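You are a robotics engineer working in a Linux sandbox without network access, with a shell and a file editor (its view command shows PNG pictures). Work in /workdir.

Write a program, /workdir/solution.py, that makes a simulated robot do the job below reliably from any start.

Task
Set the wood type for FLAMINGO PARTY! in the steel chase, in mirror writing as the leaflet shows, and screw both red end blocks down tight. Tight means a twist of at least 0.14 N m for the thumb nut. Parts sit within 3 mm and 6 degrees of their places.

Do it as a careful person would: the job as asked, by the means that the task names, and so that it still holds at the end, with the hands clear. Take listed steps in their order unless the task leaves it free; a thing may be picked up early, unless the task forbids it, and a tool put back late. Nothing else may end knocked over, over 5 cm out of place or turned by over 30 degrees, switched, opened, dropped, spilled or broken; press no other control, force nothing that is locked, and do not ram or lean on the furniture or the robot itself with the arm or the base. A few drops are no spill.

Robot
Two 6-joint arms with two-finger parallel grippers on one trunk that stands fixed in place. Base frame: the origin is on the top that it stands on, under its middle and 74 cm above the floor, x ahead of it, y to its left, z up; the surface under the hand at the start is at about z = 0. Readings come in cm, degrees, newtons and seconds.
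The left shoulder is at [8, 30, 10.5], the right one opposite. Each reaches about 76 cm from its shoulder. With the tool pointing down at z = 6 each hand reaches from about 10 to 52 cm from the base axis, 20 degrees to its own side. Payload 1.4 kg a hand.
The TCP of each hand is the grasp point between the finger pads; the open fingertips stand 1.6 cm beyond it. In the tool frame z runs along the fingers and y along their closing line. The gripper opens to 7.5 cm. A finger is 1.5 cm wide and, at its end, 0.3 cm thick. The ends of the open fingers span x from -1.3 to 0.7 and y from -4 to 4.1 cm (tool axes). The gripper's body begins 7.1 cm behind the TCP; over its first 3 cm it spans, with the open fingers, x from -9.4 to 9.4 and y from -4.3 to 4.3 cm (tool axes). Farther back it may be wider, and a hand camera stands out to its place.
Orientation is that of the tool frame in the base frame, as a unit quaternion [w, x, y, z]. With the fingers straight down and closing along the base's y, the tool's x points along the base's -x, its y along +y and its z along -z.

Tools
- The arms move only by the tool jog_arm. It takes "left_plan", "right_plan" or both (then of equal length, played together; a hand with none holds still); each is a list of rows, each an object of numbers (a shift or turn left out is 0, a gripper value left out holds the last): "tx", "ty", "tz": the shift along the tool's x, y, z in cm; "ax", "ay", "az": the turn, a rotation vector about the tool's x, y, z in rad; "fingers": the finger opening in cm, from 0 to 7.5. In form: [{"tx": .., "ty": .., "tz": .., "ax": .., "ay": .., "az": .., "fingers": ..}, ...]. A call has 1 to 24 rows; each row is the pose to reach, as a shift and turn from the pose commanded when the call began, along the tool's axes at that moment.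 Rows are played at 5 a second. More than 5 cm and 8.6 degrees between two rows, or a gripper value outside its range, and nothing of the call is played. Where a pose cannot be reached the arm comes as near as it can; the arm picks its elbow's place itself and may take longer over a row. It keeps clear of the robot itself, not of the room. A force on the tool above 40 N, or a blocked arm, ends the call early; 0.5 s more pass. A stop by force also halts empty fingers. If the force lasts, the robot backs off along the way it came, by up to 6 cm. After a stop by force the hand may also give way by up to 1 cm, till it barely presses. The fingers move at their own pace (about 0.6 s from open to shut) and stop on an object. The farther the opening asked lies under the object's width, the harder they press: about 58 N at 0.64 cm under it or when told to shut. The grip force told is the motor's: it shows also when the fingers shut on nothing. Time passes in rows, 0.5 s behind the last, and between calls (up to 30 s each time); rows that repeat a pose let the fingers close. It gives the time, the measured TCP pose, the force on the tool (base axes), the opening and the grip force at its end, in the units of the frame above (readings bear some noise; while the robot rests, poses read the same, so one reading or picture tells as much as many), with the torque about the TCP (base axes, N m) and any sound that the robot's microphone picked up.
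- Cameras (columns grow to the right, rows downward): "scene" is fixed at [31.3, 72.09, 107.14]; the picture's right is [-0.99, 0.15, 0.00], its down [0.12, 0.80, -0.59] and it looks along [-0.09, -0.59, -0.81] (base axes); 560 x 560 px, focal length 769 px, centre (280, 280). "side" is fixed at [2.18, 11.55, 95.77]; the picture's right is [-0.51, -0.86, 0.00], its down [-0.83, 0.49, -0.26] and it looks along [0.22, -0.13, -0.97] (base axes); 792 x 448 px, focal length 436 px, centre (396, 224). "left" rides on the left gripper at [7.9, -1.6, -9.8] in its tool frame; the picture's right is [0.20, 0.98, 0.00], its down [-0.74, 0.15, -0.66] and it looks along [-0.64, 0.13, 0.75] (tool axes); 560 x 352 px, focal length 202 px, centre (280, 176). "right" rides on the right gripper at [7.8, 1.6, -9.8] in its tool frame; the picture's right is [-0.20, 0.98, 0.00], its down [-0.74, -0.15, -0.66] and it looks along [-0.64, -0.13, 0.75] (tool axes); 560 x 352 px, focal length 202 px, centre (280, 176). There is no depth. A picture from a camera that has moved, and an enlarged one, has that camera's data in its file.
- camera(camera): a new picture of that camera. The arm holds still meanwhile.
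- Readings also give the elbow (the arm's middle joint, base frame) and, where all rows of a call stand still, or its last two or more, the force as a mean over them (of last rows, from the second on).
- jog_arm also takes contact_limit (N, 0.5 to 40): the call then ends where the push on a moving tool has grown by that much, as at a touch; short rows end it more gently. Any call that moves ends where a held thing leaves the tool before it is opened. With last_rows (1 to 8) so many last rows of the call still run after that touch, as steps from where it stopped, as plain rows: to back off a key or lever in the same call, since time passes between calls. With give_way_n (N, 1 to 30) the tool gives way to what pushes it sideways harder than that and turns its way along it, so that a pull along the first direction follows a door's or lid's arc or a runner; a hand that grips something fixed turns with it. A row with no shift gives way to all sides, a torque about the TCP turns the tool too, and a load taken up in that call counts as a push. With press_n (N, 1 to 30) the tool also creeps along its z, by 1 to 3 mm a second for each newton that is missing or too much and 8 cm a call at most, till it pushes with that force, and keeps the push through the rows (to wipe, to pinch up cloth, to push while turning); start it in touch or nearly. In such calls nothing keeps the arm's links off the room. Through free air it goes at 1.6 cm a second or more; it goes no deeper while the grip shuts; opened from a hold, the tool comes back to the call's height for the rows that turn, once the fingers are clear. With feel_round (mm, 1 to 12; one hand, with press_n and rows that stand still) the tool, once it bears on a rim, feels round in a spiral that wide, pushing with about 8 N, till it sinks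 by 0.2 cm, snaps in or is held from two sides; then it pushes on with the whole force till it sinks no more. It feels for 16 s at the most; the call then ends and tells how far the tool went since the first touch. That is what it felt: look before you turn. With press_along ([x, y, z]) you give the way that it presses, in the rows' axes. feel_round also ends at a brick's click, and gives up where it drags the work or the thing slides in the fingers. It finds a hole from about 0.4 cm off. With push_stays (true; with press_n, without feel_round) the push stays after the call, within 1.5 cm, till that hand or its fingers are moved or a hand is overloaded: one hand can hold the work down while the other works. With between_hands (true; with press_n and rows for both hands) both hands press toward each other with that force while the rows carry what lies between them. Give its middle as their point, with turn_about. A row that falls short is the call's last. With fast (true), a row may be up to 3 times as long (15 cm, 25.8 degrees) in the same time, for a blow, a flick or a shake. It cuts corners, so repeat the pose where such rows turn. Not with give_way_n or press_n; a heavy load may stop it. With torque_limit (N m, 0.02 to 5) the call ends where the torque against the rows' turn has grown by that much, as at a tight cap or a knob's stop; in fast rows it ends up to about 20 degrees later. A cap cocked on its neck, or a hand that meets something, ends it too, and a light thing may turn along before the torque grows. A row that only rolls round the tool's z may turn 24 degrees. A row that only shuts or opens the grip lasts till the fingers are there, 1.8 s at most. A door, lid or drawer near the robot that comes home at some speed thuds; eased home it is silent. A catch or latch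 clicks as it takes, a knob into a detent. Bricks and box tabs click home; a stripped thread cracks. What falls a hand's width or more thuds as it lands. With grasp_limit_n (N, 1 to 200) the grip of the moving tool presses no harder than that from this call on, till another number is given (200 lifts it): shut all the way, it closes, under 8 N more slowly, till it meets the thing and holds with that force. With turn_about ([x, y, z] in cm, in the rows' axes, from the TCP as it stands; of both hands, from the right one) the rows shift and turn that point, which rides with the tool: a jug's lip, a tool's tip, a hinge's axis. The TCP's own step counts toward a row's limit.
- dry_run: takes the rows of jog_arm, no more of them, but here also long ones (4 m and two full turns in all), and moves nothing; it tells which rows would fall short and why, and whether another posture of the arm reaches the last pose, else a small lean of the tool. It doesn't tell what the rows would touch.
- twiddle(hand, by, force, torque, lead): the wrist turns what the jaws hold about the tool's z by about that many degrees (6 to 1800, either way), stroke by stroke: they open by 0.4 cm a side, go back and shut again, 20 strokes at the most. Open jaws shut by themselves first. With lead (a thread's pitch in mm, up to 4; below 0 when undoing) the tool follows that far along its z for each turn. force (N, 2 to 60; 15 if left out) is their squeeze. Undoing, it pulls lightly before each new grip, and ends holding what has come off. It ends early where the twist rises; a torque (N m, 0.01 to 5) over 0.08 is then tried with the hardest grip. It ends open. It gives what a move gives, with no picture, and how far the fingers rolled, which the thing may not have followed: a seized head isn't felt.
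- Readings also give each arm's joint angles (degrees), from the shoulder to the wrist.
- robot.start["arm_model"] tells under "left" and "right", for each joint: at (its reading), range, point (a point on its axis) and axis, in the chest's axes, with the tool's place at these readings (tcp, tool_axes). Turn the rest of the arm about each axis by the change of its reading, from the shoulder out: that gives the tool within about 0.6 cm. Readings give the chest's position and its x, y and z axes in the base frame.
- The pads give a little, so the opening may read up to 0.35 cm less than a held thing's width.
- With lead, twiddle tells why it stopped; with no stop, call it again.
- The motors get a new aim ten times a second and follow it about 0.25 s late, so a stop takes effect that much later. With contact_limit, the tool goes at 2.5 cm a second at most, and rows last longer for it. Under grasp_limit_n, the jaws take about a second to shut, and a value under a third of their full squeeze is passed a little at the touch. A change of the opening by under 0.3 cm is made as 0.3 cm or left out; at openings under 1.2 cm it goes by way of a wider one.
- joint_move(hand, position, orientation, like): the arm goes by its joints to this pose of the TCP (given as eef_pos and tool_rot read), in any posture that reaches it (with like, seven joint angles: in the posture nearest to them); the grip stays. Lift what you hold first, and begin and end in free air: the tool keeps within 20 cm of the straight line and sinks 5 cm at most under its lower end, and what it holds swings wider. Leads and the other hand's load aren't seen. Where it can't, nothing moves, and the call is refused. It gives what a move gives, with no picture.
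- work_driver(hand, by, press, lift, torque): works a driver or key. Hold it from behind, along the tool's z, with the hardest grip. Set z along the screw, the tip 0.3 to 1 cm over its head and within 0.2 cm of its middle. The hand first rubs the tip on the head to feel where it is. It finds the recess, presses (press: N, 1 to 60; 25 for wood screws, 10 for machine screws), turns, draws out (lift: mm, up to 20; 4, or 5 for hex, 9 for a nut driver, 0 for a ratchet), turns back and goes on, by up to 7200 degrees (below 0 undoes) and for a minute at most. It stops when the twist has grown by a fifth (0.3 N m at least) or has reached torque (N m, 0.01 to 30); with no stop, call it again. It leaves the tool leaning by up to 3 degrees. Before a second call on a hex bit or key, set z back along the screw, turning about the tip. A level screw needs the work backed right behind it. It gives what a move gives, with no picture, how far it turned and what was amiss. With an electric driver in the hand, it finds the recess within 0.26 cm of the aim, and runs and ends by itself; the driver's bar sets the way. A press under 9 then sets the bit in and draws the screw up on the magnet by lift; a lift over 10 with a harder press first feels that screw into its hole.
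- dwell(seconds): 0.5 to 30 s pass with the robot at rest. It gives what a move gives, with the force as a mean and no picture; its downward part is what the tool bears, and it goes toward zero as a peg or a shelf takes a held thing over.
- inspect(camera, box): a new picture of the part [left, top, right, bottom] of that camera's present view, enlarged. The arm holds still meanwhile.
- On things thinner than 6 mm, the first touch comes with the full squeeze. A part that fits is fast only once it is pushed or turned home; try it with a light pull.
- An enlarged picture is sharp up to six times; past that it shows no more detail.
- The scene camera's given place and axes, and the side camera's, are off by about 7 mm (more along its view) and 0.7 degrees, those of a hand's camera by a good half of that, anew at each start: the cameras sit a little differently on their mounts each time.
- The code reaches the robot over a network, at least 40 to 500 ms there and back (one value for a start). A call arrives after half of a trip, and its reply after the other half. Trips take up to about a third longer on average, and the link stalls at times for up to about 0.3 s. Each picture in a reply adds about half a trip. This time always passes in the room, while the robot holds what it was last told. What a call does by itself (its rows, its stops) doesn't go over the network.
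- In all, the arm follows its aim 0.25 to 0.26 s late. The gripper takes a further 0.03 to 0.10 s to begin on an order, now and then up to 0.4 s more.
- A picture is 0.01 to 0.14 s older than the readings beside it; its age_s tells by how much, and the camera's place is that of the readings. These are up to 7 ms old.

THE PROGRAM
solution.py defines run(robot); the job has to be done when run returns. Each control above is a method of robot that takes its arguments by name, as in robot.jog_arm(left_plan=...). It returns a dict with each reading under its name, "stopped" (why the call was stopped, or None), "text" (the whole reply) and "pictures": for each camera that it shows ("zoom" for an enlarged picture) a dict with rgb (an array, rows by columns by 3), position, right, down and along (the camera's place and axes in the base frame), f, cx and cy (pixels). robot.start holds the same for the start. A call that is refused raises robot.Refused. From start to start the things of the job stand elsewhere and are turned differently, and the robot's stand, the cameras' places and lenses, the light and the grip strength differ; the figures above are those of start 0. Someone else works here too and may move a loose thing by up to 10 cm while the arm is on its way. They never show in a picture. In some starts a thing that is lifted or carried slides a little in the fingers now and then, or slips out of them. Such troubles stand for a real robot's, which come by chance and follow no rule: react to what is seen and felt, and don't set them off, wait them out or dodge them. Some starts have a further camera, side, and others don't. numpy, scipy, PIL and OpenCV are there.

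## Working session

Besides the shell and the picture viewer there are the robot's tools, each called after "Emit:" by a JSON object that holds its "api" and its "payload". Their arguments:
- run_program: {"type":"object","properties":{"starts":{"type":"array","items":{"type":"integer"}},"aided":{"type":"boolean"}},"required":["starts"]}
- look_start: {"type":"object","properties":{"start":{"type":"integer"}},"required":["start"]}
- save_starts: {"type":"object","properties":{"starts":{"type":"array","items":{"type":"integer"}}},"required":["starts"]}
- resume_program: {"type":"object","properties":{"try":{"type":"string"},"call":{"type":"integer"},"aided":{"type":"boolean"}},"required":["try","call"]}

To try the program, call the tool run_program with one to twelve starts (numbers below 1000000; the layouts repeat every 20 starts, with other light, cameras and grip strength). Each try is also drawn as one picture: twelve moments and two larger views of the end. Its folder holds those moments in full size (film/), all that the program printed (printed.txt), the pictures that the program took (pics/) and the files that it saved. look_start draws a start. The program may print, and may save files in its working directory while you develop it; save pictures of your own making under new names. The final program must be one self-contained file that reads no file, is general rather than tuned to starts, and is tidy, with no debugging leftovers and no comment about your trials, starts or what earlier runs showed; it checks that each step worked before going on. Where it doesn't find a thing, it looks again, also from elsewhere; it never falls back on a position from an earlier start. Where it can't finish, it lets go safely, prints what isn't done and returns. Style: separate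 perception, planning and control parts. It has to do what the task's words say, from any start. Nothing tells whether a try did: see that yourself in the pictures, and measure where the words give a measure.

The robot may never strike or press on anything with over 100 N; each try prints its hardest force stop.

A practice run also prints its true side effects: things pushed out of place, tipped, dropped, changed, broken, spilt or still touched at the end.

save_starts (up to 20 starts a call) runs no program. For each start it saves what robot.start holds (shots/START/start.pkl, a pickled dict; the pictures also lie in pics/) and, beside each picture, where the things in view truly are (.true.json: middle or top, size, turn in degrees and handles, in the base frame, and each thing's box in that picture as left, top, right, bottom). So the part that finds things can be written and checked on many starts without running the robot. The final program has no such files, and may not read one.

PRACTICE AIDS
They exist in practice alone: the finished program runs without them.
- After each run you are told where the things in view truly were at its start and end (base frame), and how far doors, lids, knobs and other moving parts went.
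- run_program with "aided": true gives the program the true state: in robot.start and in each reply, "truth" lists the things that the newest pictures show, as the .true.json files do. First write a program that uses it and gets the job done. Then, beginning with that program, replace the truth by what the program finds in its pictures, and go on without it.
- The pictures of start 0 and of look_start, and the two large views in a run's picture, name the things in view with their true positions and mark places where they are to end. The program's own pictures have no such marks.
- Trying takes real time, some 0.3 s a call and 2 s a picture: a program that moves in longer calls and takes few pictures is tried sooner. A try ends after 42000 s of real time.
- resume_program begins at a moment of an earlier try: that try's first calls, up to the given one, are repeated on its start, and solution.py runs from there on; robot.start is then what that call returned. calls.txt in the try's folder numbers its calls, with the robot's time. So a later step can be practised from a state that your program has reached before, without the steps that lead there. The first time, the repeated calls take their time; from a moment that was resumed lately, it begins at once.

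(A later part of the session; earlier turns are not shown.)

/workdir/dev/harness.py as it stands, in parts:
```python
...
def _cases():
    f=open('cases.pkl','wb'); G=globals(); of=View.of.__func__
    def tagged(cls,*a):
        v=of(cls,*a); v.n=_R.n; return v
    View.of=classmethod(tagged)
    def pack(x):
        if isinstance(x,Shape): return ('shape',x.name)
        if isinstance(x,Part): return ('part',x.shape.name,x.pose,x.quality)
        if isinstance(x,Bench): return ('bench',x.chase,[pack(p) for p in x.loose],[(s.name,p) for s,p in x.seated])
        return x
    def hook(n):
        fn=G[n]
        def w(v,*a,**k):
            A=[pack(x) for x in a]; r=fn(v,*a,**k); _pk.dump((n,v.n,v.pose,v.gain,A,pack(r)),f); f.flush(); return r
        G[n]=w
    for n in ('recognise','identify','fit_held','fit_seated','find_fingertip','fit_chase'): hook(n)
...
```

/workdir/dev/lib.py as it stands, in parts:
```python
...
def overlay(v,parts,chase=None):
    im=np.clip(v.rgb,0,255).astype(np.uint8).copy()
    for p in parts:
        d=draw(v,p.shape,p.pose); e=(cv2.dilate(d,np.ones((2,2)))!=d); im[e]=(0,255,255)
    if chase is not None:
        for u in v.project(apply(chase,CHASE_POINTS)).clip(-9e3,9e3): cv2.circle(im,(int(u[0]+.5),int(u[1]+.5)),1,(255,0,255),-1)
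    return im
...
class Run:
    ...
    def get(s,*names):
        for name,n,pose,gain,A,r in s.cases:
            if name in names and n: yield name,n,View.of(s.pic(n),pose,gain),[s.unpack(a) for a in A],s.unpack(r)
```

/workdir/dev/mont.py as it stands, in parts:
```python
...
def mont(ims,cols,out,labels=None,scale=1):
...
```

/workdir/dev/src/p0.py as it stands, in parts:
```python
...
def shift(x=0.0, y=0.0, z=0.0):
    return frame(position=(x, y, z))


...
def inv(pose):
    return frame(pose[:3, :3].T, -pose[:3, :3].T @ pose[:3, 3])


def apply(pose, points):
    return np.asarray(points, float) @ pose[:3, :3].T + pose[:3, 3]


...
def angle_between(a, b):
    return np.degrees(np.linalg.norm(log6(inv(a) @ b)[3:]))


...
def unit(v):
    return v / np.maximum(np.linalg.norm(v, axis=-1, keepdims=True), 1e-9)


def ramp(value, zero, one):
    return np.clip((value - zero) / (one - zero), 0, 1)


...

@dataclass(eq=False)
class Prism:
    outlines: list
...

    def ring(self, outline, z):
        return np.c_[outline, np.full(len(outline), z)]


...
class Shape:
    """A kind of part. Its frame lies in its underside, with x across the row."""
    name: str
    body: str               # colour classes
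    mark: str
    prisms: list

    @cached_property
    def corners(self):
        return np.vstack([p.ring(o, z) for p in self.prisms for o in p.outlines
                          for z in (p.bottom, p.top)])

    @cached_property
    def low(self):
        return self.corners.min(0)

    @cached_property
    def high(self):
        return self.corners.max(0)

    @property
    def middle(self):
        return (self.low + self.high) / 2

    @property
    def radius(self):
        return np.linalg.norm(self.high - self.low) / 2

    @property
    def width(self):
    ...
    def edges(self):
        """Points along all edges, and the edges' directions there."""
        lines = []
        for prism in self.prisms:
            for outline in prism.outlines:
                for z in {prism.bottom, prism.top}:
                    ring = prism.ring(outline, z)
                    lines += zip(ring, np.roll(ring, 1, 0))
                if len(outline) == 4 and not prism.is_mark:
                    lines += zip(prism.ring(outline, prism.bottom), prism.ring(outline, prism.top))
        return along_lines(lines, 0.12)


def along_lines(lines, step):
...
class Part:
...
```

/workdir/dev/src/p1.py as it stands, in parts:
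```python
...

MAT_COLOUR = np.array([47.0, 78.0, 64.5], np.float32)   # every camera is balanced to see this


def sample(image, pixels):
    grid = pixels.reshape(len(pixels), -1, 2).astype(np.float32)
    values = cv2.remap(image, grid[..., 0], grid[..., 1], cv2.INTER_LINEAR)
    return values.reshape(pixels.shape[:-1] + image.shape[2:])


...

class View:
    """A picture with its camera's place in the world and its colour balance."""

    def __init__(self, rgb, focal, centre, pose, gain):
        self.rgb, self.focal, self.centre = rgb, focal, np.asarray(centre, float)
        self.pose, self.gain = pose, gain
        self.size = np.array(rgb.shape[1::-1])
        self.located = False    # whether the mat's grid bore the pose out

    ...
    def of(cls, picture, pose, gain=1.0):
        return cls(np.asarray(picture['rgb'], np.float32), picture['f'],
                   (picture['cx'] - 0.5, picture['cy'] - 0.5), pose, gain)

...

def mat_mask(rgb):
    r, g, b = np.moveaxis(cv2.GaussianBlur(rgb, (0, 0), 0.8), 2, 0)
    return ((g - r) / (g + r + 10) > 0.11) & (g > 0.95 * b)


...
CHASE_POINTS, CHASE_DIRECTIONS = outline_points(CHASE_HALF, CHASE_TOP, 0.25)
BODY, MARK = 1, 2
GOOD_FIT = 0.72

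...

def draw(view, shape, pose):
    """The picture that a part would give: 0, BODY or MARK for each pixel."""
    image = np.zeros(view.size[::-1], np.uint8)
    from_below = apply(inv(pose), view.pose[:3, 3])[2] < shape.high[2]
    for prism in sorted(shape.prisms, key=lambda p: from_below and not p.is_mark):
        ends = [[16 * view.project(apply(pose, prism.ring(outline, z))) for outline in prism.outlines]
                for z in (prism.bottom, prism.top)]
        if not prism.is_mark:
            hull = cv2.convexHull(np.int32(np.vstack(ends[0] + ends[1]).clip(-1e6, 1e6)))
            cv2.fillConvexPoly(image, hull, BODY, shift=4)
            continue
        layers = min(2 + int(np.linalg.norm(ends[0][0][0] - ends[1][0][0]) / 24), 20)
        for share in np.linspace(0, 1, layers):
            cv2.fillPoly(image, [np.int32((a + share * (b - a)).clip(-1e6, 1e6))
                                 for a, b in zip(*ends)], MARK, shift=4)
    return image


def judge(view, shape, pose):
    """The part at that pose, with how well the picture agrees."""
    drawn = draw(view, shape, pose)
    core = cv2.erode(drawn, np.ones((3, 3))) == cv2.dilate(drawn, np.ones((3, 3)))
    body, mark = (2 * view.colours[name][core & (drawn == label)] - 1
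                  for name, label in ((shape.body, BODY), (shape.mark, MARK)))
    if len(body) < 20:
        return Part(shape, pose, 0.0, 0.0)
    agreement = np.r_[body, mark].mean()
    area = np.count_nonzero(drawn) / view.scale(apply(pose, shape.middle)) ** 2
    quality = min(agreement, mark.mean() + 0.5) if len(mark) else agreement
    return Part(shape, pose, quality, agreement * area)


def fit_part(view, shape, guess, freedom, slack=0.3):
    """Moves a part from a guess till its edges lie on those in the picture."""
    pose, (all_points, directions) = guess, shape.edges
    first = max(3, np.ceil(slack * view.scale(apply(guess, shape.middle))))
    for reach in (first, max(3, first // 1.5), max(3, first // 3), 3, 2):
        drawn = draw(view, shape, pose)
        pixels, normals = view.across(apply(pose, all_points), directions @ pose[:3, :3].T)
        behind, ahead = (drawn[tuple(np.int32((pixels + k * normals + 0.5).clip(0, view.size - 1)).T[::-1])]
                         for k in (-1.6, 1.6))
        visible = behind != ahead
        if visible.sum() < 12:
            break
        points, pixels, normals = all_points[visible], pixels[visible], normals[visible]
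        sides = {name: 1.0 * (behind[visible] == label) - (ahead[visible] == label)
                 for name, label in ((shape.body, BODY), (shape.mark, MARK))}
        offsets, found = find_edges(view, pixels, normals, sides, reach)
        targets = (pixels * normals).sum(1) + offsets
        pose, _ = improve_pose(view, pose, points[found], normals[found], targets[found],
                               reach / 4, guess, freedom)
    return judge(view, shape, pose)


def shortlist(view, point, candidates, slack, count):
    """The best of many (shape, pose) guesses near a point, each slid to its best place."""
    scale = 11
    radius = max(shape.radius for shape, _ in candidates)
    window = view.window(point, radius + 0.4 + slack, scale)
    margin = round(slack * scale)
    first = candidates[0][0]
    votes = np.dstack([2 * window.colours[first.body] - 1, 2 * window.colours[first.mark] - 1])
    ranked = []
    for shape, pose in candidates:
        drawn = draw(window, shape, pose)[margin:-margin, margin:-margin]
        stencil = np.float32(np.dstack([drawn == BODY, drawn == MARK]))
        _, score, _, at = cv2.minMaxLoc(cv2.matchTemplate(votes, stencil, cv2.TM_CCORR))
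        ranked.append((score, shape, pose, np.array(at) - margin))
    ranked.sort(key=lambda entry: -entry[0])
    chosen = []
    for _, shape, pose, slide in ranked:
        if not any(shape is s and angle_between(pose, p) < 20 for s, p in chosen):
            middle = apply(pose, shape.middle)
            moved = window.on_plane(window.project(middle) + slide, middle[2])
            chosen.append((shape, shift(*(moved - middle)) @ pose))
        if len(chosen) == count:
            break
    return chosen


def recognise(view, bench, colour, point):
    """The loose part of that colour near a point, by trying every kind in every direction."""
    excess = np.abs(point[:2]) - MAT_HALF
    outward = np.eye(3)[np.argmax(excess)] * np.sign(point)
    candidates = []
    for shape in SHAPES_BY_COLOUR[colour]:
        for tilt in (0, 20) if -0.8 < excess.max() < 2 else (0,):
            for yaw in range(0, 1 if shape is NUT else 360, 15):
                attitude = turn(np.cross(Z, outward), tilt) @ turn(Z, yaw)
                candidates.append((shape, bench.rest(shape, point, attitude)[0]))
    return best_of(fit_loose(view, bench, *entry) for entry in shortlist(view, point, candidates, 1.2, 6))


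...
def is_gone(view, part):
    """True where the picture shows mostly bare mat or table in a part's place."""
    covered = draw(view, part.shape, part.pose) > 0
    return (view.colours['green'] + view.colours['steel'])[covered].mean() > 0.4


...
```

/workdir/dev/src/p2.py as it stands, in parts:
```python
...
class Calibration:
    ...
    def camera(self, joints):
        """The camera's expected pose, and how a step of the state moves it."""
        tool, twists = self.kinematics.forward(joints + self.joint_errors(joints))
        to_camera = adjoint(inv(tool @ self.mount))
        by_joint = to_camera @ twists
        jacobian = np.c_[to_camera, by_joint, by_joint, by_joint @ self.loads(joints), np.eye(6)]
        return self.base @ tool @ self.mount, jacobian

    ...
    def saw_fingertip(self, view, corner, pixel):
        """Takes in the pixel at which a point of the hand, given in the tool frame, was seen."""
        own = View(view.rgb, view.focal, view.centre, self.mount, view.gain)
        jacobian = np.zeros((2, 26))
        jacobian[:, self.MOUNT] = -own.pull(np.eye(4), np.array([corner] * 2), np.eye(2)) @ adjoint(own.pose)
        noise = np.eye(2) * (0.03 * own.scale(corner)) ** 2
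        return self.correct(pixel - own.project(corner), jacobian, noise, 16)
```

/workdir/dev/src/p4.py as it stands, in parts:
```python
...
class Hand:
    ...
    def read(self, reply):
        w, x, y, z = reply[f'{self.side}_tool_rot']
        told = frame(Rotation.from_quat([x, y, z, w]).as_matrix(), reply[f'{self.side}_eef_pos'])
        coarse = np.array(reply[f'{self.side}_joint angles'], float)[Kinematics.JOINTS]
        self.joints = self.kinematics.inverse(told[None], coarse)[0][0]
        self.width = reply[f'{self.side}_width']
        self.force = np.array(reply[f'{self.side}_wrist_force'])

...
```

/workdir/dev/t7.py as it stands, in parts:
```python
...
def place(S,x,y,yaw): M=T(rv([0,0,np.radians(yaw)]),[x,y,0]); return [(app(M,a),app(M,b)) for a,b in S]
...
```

View /workdir/pics/m1.png

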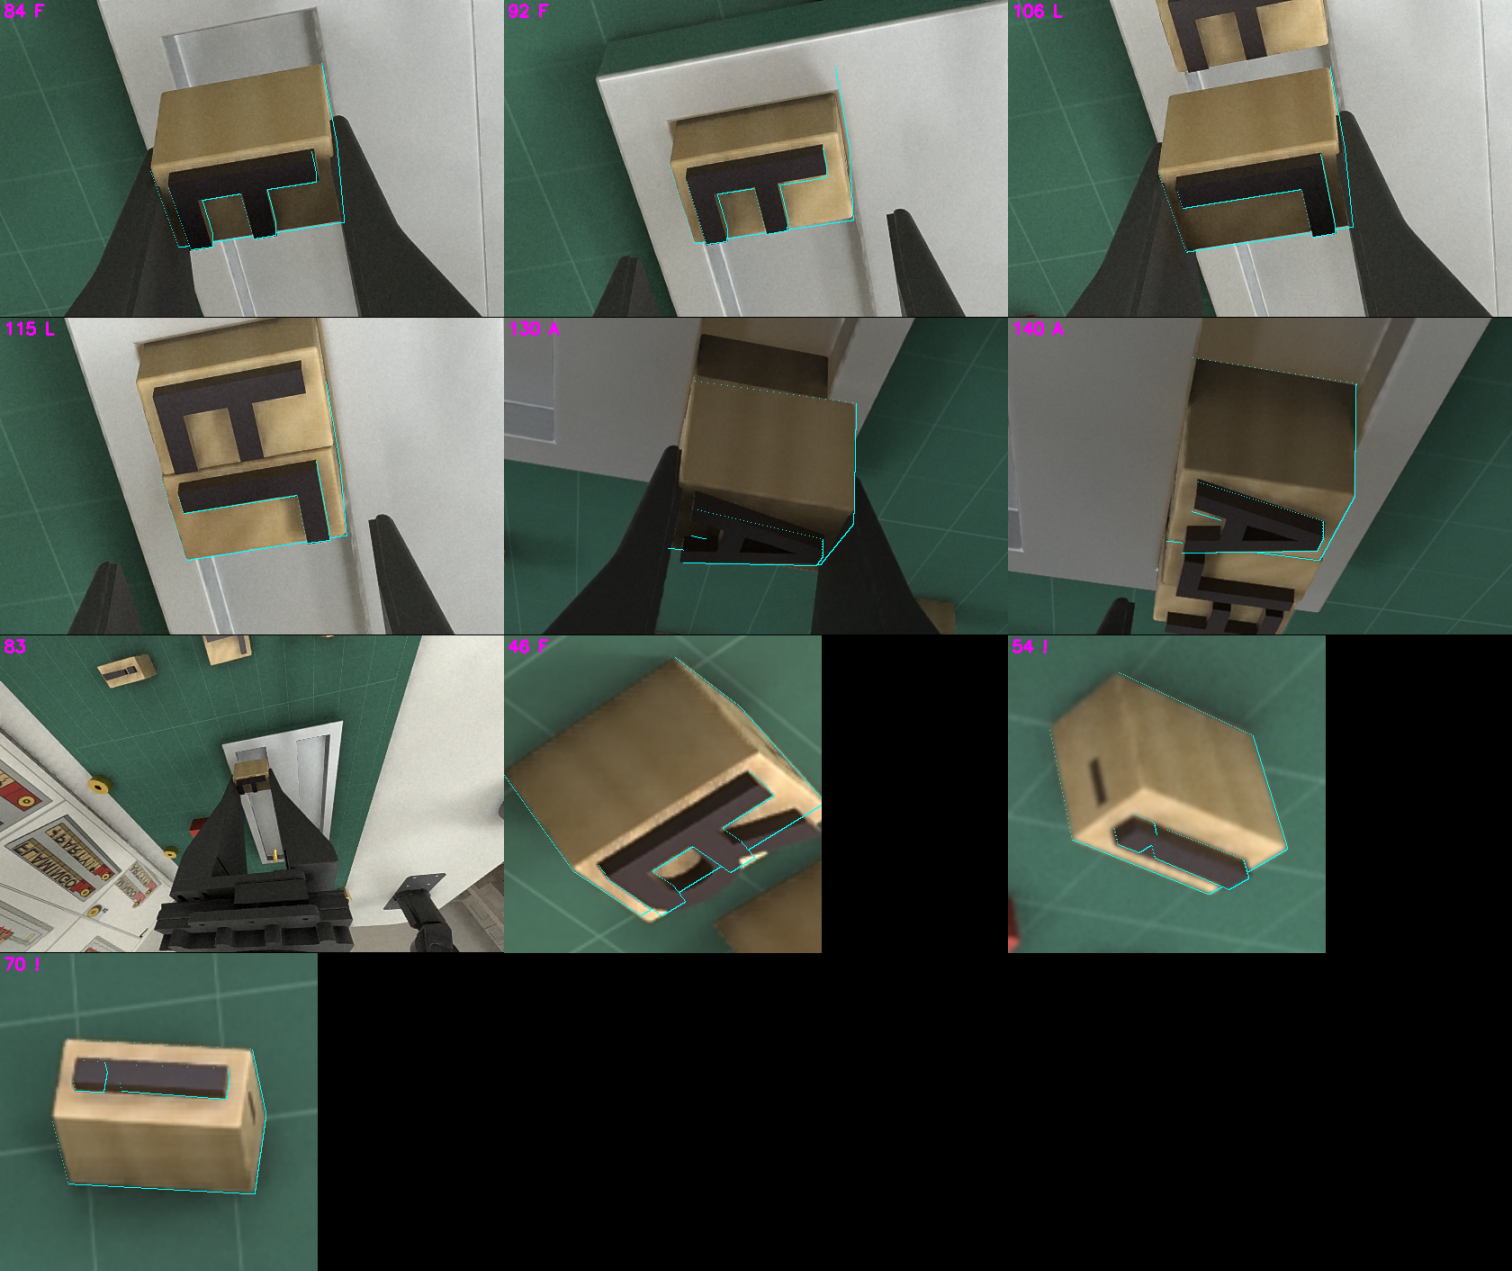

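```bash
cd /workdir/dev/src; python - <<'E'
s=open('p1.py').read()
a=s.index("class View:"); b=s.index("def mat_mask(")
s=s[:a]+'''class Camera:
    """A pinhole camera somewhere in the world."""

    def __init__(self, size, focal, centre, pose):
        self.size, self.focal, self.centre, self.pose = np.array(size), focal, np.array(centre), pose

    def depth(self, points):
        return (np.asarray(points, float) - self.pose[:3, 3]) @ self.pose[:3, 2]

    def project(self, points):
        local = (np.asarray(points, float) - self.pose[:3, 3]) @ self.pose[:3, :3]
        return local[..., :2] / np.maximum(local[..., 2:], 1e-3) * self.focal + self.centre

    def on_plane(self, pixel, z):
        ray = self.pose[:3, :3] @ np.r_[(pixel - self.centre) / self.focal, 1]
        return self.pose[:3, 3] + ray * (z - self.pose[2, 3]) / min(ray[2], -1e-3)

    def scale(self, point):
        """Pixels per cm at that point."""
        return self.focal / max(self.depth(point), 1e-3)

    def elevation(self, point):
        """How steeply the camera looks down on a point."""
        return np.degrees(np.arcsin(unit(self.pose[:3, 3] - point)[2]))

    def inside(self, pixels, margin=0.0):
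        return ((pixels >= margin) & (pixels <= self.size - 1 - margin)).all(-1)

    def shows(self, point, radius=0.0):
        return self.depth(point) > 3 and self.inside(self.project(point), radius * self.scale(point))

    def across(self, points, directions):
        """Pixels of world points on edges, and the edges' normals in the picture."""
        pixels = self.project(points)
        tangents = unit(self.project(points + 0.01 * directions) - pixels)
        return pixels, tangents[:, ::-1] * (-1, 1)

    def pull(self, pose, points, normals):
        """How far points of a thing move along these picture normals for a step of its pose."""
        to_camera = inv(self.pose) @ pose
        local = apply(to_camera, points)
        slant = (normals * local[:, :2]).sum(1) / local[:, 2]
        linear = (np.c_[normals, -slant] * self.focal / local[:, 2:]) @ to_camera[:3, :3]
        return np.c_[linear, np.cross(points, linear)]

    def draw(self, shape, pose):
        """The picture that a part would give: 0, BODY or MARK for each pixel."""
        image = np.zeros(self.size[::-1], np.uint8)
        from_below = apply(inv(pose), self.pose[:3, 3])[2] < shape.high[2]
        for prism in sorted(shape.prisms, key=lambda p: from_below and not p.is_mark):
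            bottom, top = (16 * self.project(apply(pose, prism.corners))).clip(-1e6, 1e6)
            if not prism.is_mark:
                cv2.fillConvexPoly(image, cv2.convexHull(np.int32([*bottom, *top])), BODY, shift=4)
                continue
            layers = min(2 + int(np.linalg.norm(top[0] - bottom[0]) / 32), 12)
            for layer in np.int32(np.linspace(bottom, top, layers)):
                cv2.fillPoly(image, [layer[span] for span in prism.spans], MARK, shift=4)
        return image


class View(Camera):
    """A picture, with its camera's place in the world and its colour balance."""

    def __init__(self, picture, pose, gain=1.0):
        self.rgb, self.gain = np.asarray(picture['rgb'], np.float32), gain
        self.located = False    # whether the mat's grid bore the pose out
        super().__init__(self.rgb.shape[1::-1], picture['f'],
                         (picture['cx'] - 0.5, picture['cy'] - 0.5), pose)

    def from_above(self, image, z, low, high, step):
        """An image of this view laid out on a level plane, indexed by x and y."""
        x, y = np.meshgrid(*(np.arange(a, b, step) for a, b in zip(low, high)), indexing='ij')
        points = np.dstack([x, y, np.full_like(x, z)])
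        return sample(image, self.project(points).clip(-9, 9999)) * (self.depth(points) > 3)

    @cached_property
    def smooth(self):
        return cv2.GaussianBlur(self.rgb * np.float32(self.gain), (0, 0), 0.7)

    @cached_property
    def colours(self):
        """For each colour class, how much each pixel looks like it (0 to 1)."""
        r, g, b = cv2.split(self.smooth + 4)
        redness, warmth, light = np.log(r / g), np.log(g / b), (r + g + b) / 3
        red = ramp(redness, 0.42, 0.58)
        brass = ramp(warmth, 0.56, 0.68) * (1 - red)
        green = ramp(redness, -0.16, -0.28) * (1 - brass)
        warm = ramp(warmth, 0.12, 0.22)
        grey = (1 - green) * (1 - red) * (1 - warm)
        ink = grey * ramp(light, 125, 95)
        wood = warm * ramp(redness, -0.16, -0.03) * (1 - red) * (1 - brass)
        # On a blurred edge the bright wood lends its hue to the ink: part the two by brightness.
        around = np.ones((5, 5))
        darkest, brightest = cv2.erode(r, around), cv2.dilate(r, around)
        lent = wood * cv2.dilate(ink, around) * ramp((r - darkest) / (brightest - darkest + 1), 0.6, 0.4)
        return {'red': red, 'brass': brass, 'green': green, 'wood': wood - lent, 'ink': ink + lent,
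                'steel': grey * ramp(light, 70, 100), 'hole': ramp(r, 130, 90)}


class Patch:
    """The surroundings of a point in a view at a set scale, to hold drawings of parts against."""
    FINE = 3

    def __init__(self, view, shape, point, radius, pixels_per_cm):
        zoom, side = pixels_per_cm / view.scale(point), 2 * round(radius * pixels_per_cm) + 1
        offset = side // 2 - zoom * view.project(point)
        votes = np.dstack([2 * view.colours[name] - 1 for name in (shape.body, shape.mark)])
        self.votes = cv2.warpAffine(cv2.GaussianBlur(votes, (0, 0), 0.25 / min(zoom, 1)),
                                    np.c_[zoom * np.eye(2), offset], (side, side), borderValue=(-0.5, -0.5))
        self.camera = Camera((side * self.FINE,) * 2, view.focal * zoom * self.FINE,
                             (view.centre * zoom + offset + 0.5) * self.FINE - 0.5, view.pose)

    def coverage(self, shape, pose):
        """For each pixel, the shares that the part's body and mark would cover."""
        drawn = self.camera.draw(shape, pose)
        masks = cv2.merge([cv2.compare(drawn, label, cv2.CMP_EQ) for label in (BODY, MARK)])
        return np.float32(cv2.resize(masks, self.votes.shape[:2], interpolation=cv2.INTER_AREA)) / 255


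'''+s[b:]
s=s.replace("BODY, MARK = 1, 2\n","").replace("balanced to see this\n","balanced to see this\nBODY, MARK = 1, 2\n")
a=s.index("def draw(view"); b=s.index("def fit_part(")
s=s[:a]+'''def judge(view, shape, pose):
    """The part at that pose, with how well the picture agrees."""
    scale = 40
    patch = Patch(view, shape, apply(pose, shape.middle), 1.3 * shape.radius + 0.2, scale)
    cover = patch.coverage(shape, pose)
    (body, mark), (body_area, mark_area) = (cover * patch.votes).sum((0, 1)), cover.sum((0, 1))
    quality = min((body + mark) / (body_area + mark_area + 1), (mark + 20) / (mark_area + 20) + 0.4)
    return Part(shape, pose, quality, (body + mark) / scale ** 2)


'''+s[b:]
s=s.replace("drawn = draw(view, shape, pose)\n        pixels","drawn = view.draw(shape, pose)\n        pixels")
a=s.index("def shortlist("); b=s.index("def recognise(")
s=s[:a]+'''def shortlist(view, point, candidates, slack, count):
    """The best of many (shape, pose) guesses near a point, each slid to its best place."""
    scale = 12
    radius = max(shape.radius for shape, _ in candidates)
    patch = Patch(view, candidates[0][0], point, 1.15 * radius + slack, scale)
    margin = round(slack * scale)
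    ranked = []
    for shape, pose in candidates:
        stencil = patch.coverage(shape, pose)[margin:-margin, margin:-margin]
        _, score, _, at = cv2.minMaxLoc(cv2.matchTemplate(patch.votes, stencil, cv2.TM_CCORR))
        ranked.append((score, shape, pose, (np.array(at) - margin) * patch.FINE))
    ranked.sort(key=lambda entry: -entry[0])
    chosen = []
    for _, shape, pose, slide in ranked:
        if not any(shape is s and angle_between(pose, p) < 18 for s, p in chosen):
            middle = apply(pose, shape.middle)
            moved = patch.camera.on_plane(patch.camera.project(middle) + slide, middle[2])
            chosen.append((shape, shift(*(moved - middle)) @ pose))
        if len(chosen) == count:
            break
    return chosen


'''+s[b:]
s=s.replace("draw(view, part.shape, part.pose)","view.draw(part.shape, part.pose)").replace("View.of(","View(")
open('p1.py','w').write(s)
s=open('p0.py').read()
a=s.index("    def ring(self"); b=s.index("@dataclass(eq=False)\nclass Shape")
s=s[:a]+'''    @cached_property
    def corners(self):
        """All corners of the bottom, and those of the top."""
        plan = np.vstack(self.outlines)
        return np.array([np.c_[plan, np.full(len(plan), z)] for z in (self.bottom, self.top)])

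    @cached_property
    def spans(self):
        """Which of the corners belong to each outline."""
        ends = np.cumsum([len(outline) for outline in self.outlines])
        return [slice(end - len(outline), end) for end, outline in zip(ends, self.outlines)]


'''+s[b:]
s=s.replace('''        return np.vstack([p.ring(o, z) for p in self.prisms for o in p.outlines
                          for z in (p.bottom, p.top)])''','''        return np.vstack([corners for prism in self.prisms for corners in prism.corners])''')
a=s.index("            for outline in prism.outlines:\n                for z in"); b=s.index("        return along_lines(lines, 0.12)")
s=s[:a]+'''            for corners in prism.corners[:1 + (prism.top > prism.bottom)]:
                for span in prism.spans:
                    lines += zip(corners[span], np.roll(corners[span], 1, 0))
            if prism.corners.shape[1] == 4 and not prism.is_mark:
                lines += zip(*prism.corners)
'''+s[b:]
s=s.replace("    @property\n    def middle","    @cached_property\n    def middle").replace("    @property\n    def radius","    @cached_property\n    def radius")
open('p0.py','w').write(s)
s=open('p2.py').read()
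s=s.replace("View(view.rgb, view.focal, view.centre, self.mount, view.gain)","Camera(view.size, view.focal, view.centre, self.mount)")
open('p2.py','w').write(s)
s=open('p4.py').read(); open('p4.py','w').write(s.replace("View.of(","View("))
s=open('../lib.py').read()
s=s.replace("View.of(","View(").replace("d=draw(v,p.shape,p.pose); e=(cv2.dilate(d,np.ones((2,2)))!=d); im[e]=(0,255,255)","d=v.draw(p.shape,p.pose); e=(cv2.dilate(d,np.ones((2,2)))!=cv2.erode(d,np.ones((2,2)))); im[e]=(0,255,255)")
s+='''
def crop(v,parts,point,r=2.6,size=240):
    im=overlay(v,parts); z=size/2/r/v.scale(point); o=size/2-z*v.project(point)
    return cv2.warpAffine(im,np.c_[z*np.eye(2),o],(size,size),flags=cv2.INTER_LINEAR)
'''
open('../lib.py','w').write(s)
s=open('../harness.py').read()
s=s.replace('''G=globals(); of=View.of.__func__
    def tagged(cls,*a):
        v=of(cls,*a); v.n=_R.n; return v
    View.of=classmethod(tagged)''','''G=globals(); of=View.__init__
    def tagged(v,*a):
        of(v,*a); v.n=_R.n
    View.__init__=tagged''')
open('../harness.py','w').write(s)
E
cd ..; cat > t19.py <<'E'
import lib
from lib import *
NOM={(-9.5,16.5):'P',(-9.5,22.1):'balloon',(-9.5,27.7):'Y',(-2.5,16.5):'R',(-2.5,22.1):'O',(-2.5,27.7):'flamingo',(4.5,16.5):'I',(6.95,16.26):'I',(4.5,22.1):'A',(-9.5,-16.5):'T',(-9.5,-22.1):'F',(-2.5,-16.5):'L',(-2.5,-22.1):'M',(-2.5,-27.7):'N',(4.5,-16.5):'!',(4.5,-22.1):'G',(5.44,-22):'G',(-8.5,-33.3):'A',(-18.3,-28.4):'A'}
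allp=[]
ob=lib.best_of
def bo(ps):
    ps=list(ps); allp[:]=ps; return ob(ps)
lib.best_of=bo
T=0;N=0;ims=[];lab=[];seen=set()
for run in sys.argv[1:]:
  R=Run(run)
  for name,n,v,A,r in R.get('recognise','identify'):
    pt=A[2] if name=='recognise' else A[1].centre
    if r.shape.body!='wood': continue
    k=min(NOM,key=lambda k:np.hypot(*(pt[:2]-k)))
    if np.hypot(*(pt[:2]-k))>1.6: continue
    t=time.time(); p=getattr(lib,name)(v,*A); T+=time.time()-t; N+=1
    others=[q.evidence for q in allp if q.shape is not p.shape]; m=p.evidence-max(others,default=0)
    ok=p.shape.name==NOM[k]; el=v.elevation(p.centre)
    print(f'{name[0]}{n} {NOM[k]}{"" if ok else "->"+p.shape.name} q{p.quality:.2f} m{m:.2f} el{el:.0f}',end=' | ')
    if not ok or p.quality<.72: ims.append(crop(v,[p],p.centre)); lab.append(f'{n} {NOM[k]}>{p.shape.name}')
print('\n',T/N)
if ims: mont(ims,6,'../pics/m1.png',lab)
E
python t19.py 006_start0 006_start5
```

```text
r5 A q0.92 m1.34 el45 | r6 flamingo q0.94 m1.81 el57 | r6 O q0.93 m0.69 el56 | r7 Y q0.95 m1.68 el72 | r8 P q0.94 m1.08 el61 | r7 balloon q0.95 m2.20 el71 | r5 I q0.93 m0.06 el40 | r9 R->M q0.15 m0.07 el51 | r15 R q0.91 m1.69 el72 | r24 L q0.93 m1.58 el37 | r25 T q0.93 m0.88 el36 | r26 N q0.89 m0.22 el28 | r24 M q0.95 m0.80 el32 | r27 !->P q0.40 m0.12 el35 | r27 G->I q0.32 m-0.07 el31 | r33 G q0.87 m0.48 el42 | r34 A q0.93 m1.16 el63 | r35 F q0.89 m1.05 el67 | r33 !->M q-0.09 m0.09 el40 | r41 ! q0.90 m0.12 el60 | r46 R q0.88 m0.45 el37 | r54 I q0.91 m0.01 el36 | r55 A q0.93 m1.89 el49 | i57 R q0.86 m0.94 el46 | r64 M q0.89 m0.28 el25 | r64 ! q0.93 m0.25 el28 | r68 N q0.90 m0.82 el47 | r69 F q0.93 m0.89 el49 | r70 I q0.93 m0.26 el63 | r74 M q0.92 m1.10 el36 | r75 ! q0.95 m0.09 el33 | r77 F q0.83 m0.70 el42 | i77 F q0.83 m0.70 el42 | r5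 G q0.94 m0.41 el21 | r5 ! q0.93 m0.20 el23 | r6 O q0.92 m0.66 el55 | r7 A q0.91 m1.27 el44 | r6 flamingo q0.95 m1.72 el56 | r8 P q0.95 m1.05 el59 | r9 Y q0.96 m1.71 el72 | r7 I q0.92 m0.08 el41 | r16 R q0.91 m1.69 el71 | r25 M q0.87 m0.37 el25 | r25 L q0.90 m1.29 el29 | r26 ! q0.82 m0.18 el27 | r25 N q0.69 m0.05 el22 | r27 T q0.93 m0.40 el29 | r27 F q0.93 m0.74 el25 | r33 L q0.89 m2.40 el51 | r34 ! q0.63 m0.02 el42 | r35 N q0.89 m1.90 el55 | r41 ! q0.90 m0.05 el62 | r47 R q0.88 m0.61 el39 | r48 I q0.84 m0.13 el36 | r53 I->! q0.89 m0.01 el38 | i55 R q0.85 m0.92 el44 | r63 ! q0.90 m0.19 el27 | r64 M q0.87 m0.48 el25 | r67 N q0.89 m1.06 el43 | r68 A q0.86 m0.81 el46 | r69 F q0.92 m0.99 el47 | r70 ! q0.90 m0.16 el45 | r74 M q0.88 m1.14 el51 | i75 F q0.90 m0.85 el60 | i99 L q0.90 m2.26 el61 | r121 I->! q0.78 m-0.03 el34 | i123 A q0.87 m0.67 el45 | r148 M q0.84 m0.99 el61 | i148 M q0.84 m0.99 el61 | r173 I q0.92 m0.25 el54 | r180 ! q0.87 m0.12 el44 | r186 I q0.87 m0.16 el37 | r194 I->! q0.89 m0.05 el28 | r208 I->R q-0.02 m-0.01 el49 | r213 I q0.96 m0.32 el66 | r222 ! q0.90 m0.08 el45 | r237 I q0.92 m0.21 el50 | 
 0.8169847680376722
```

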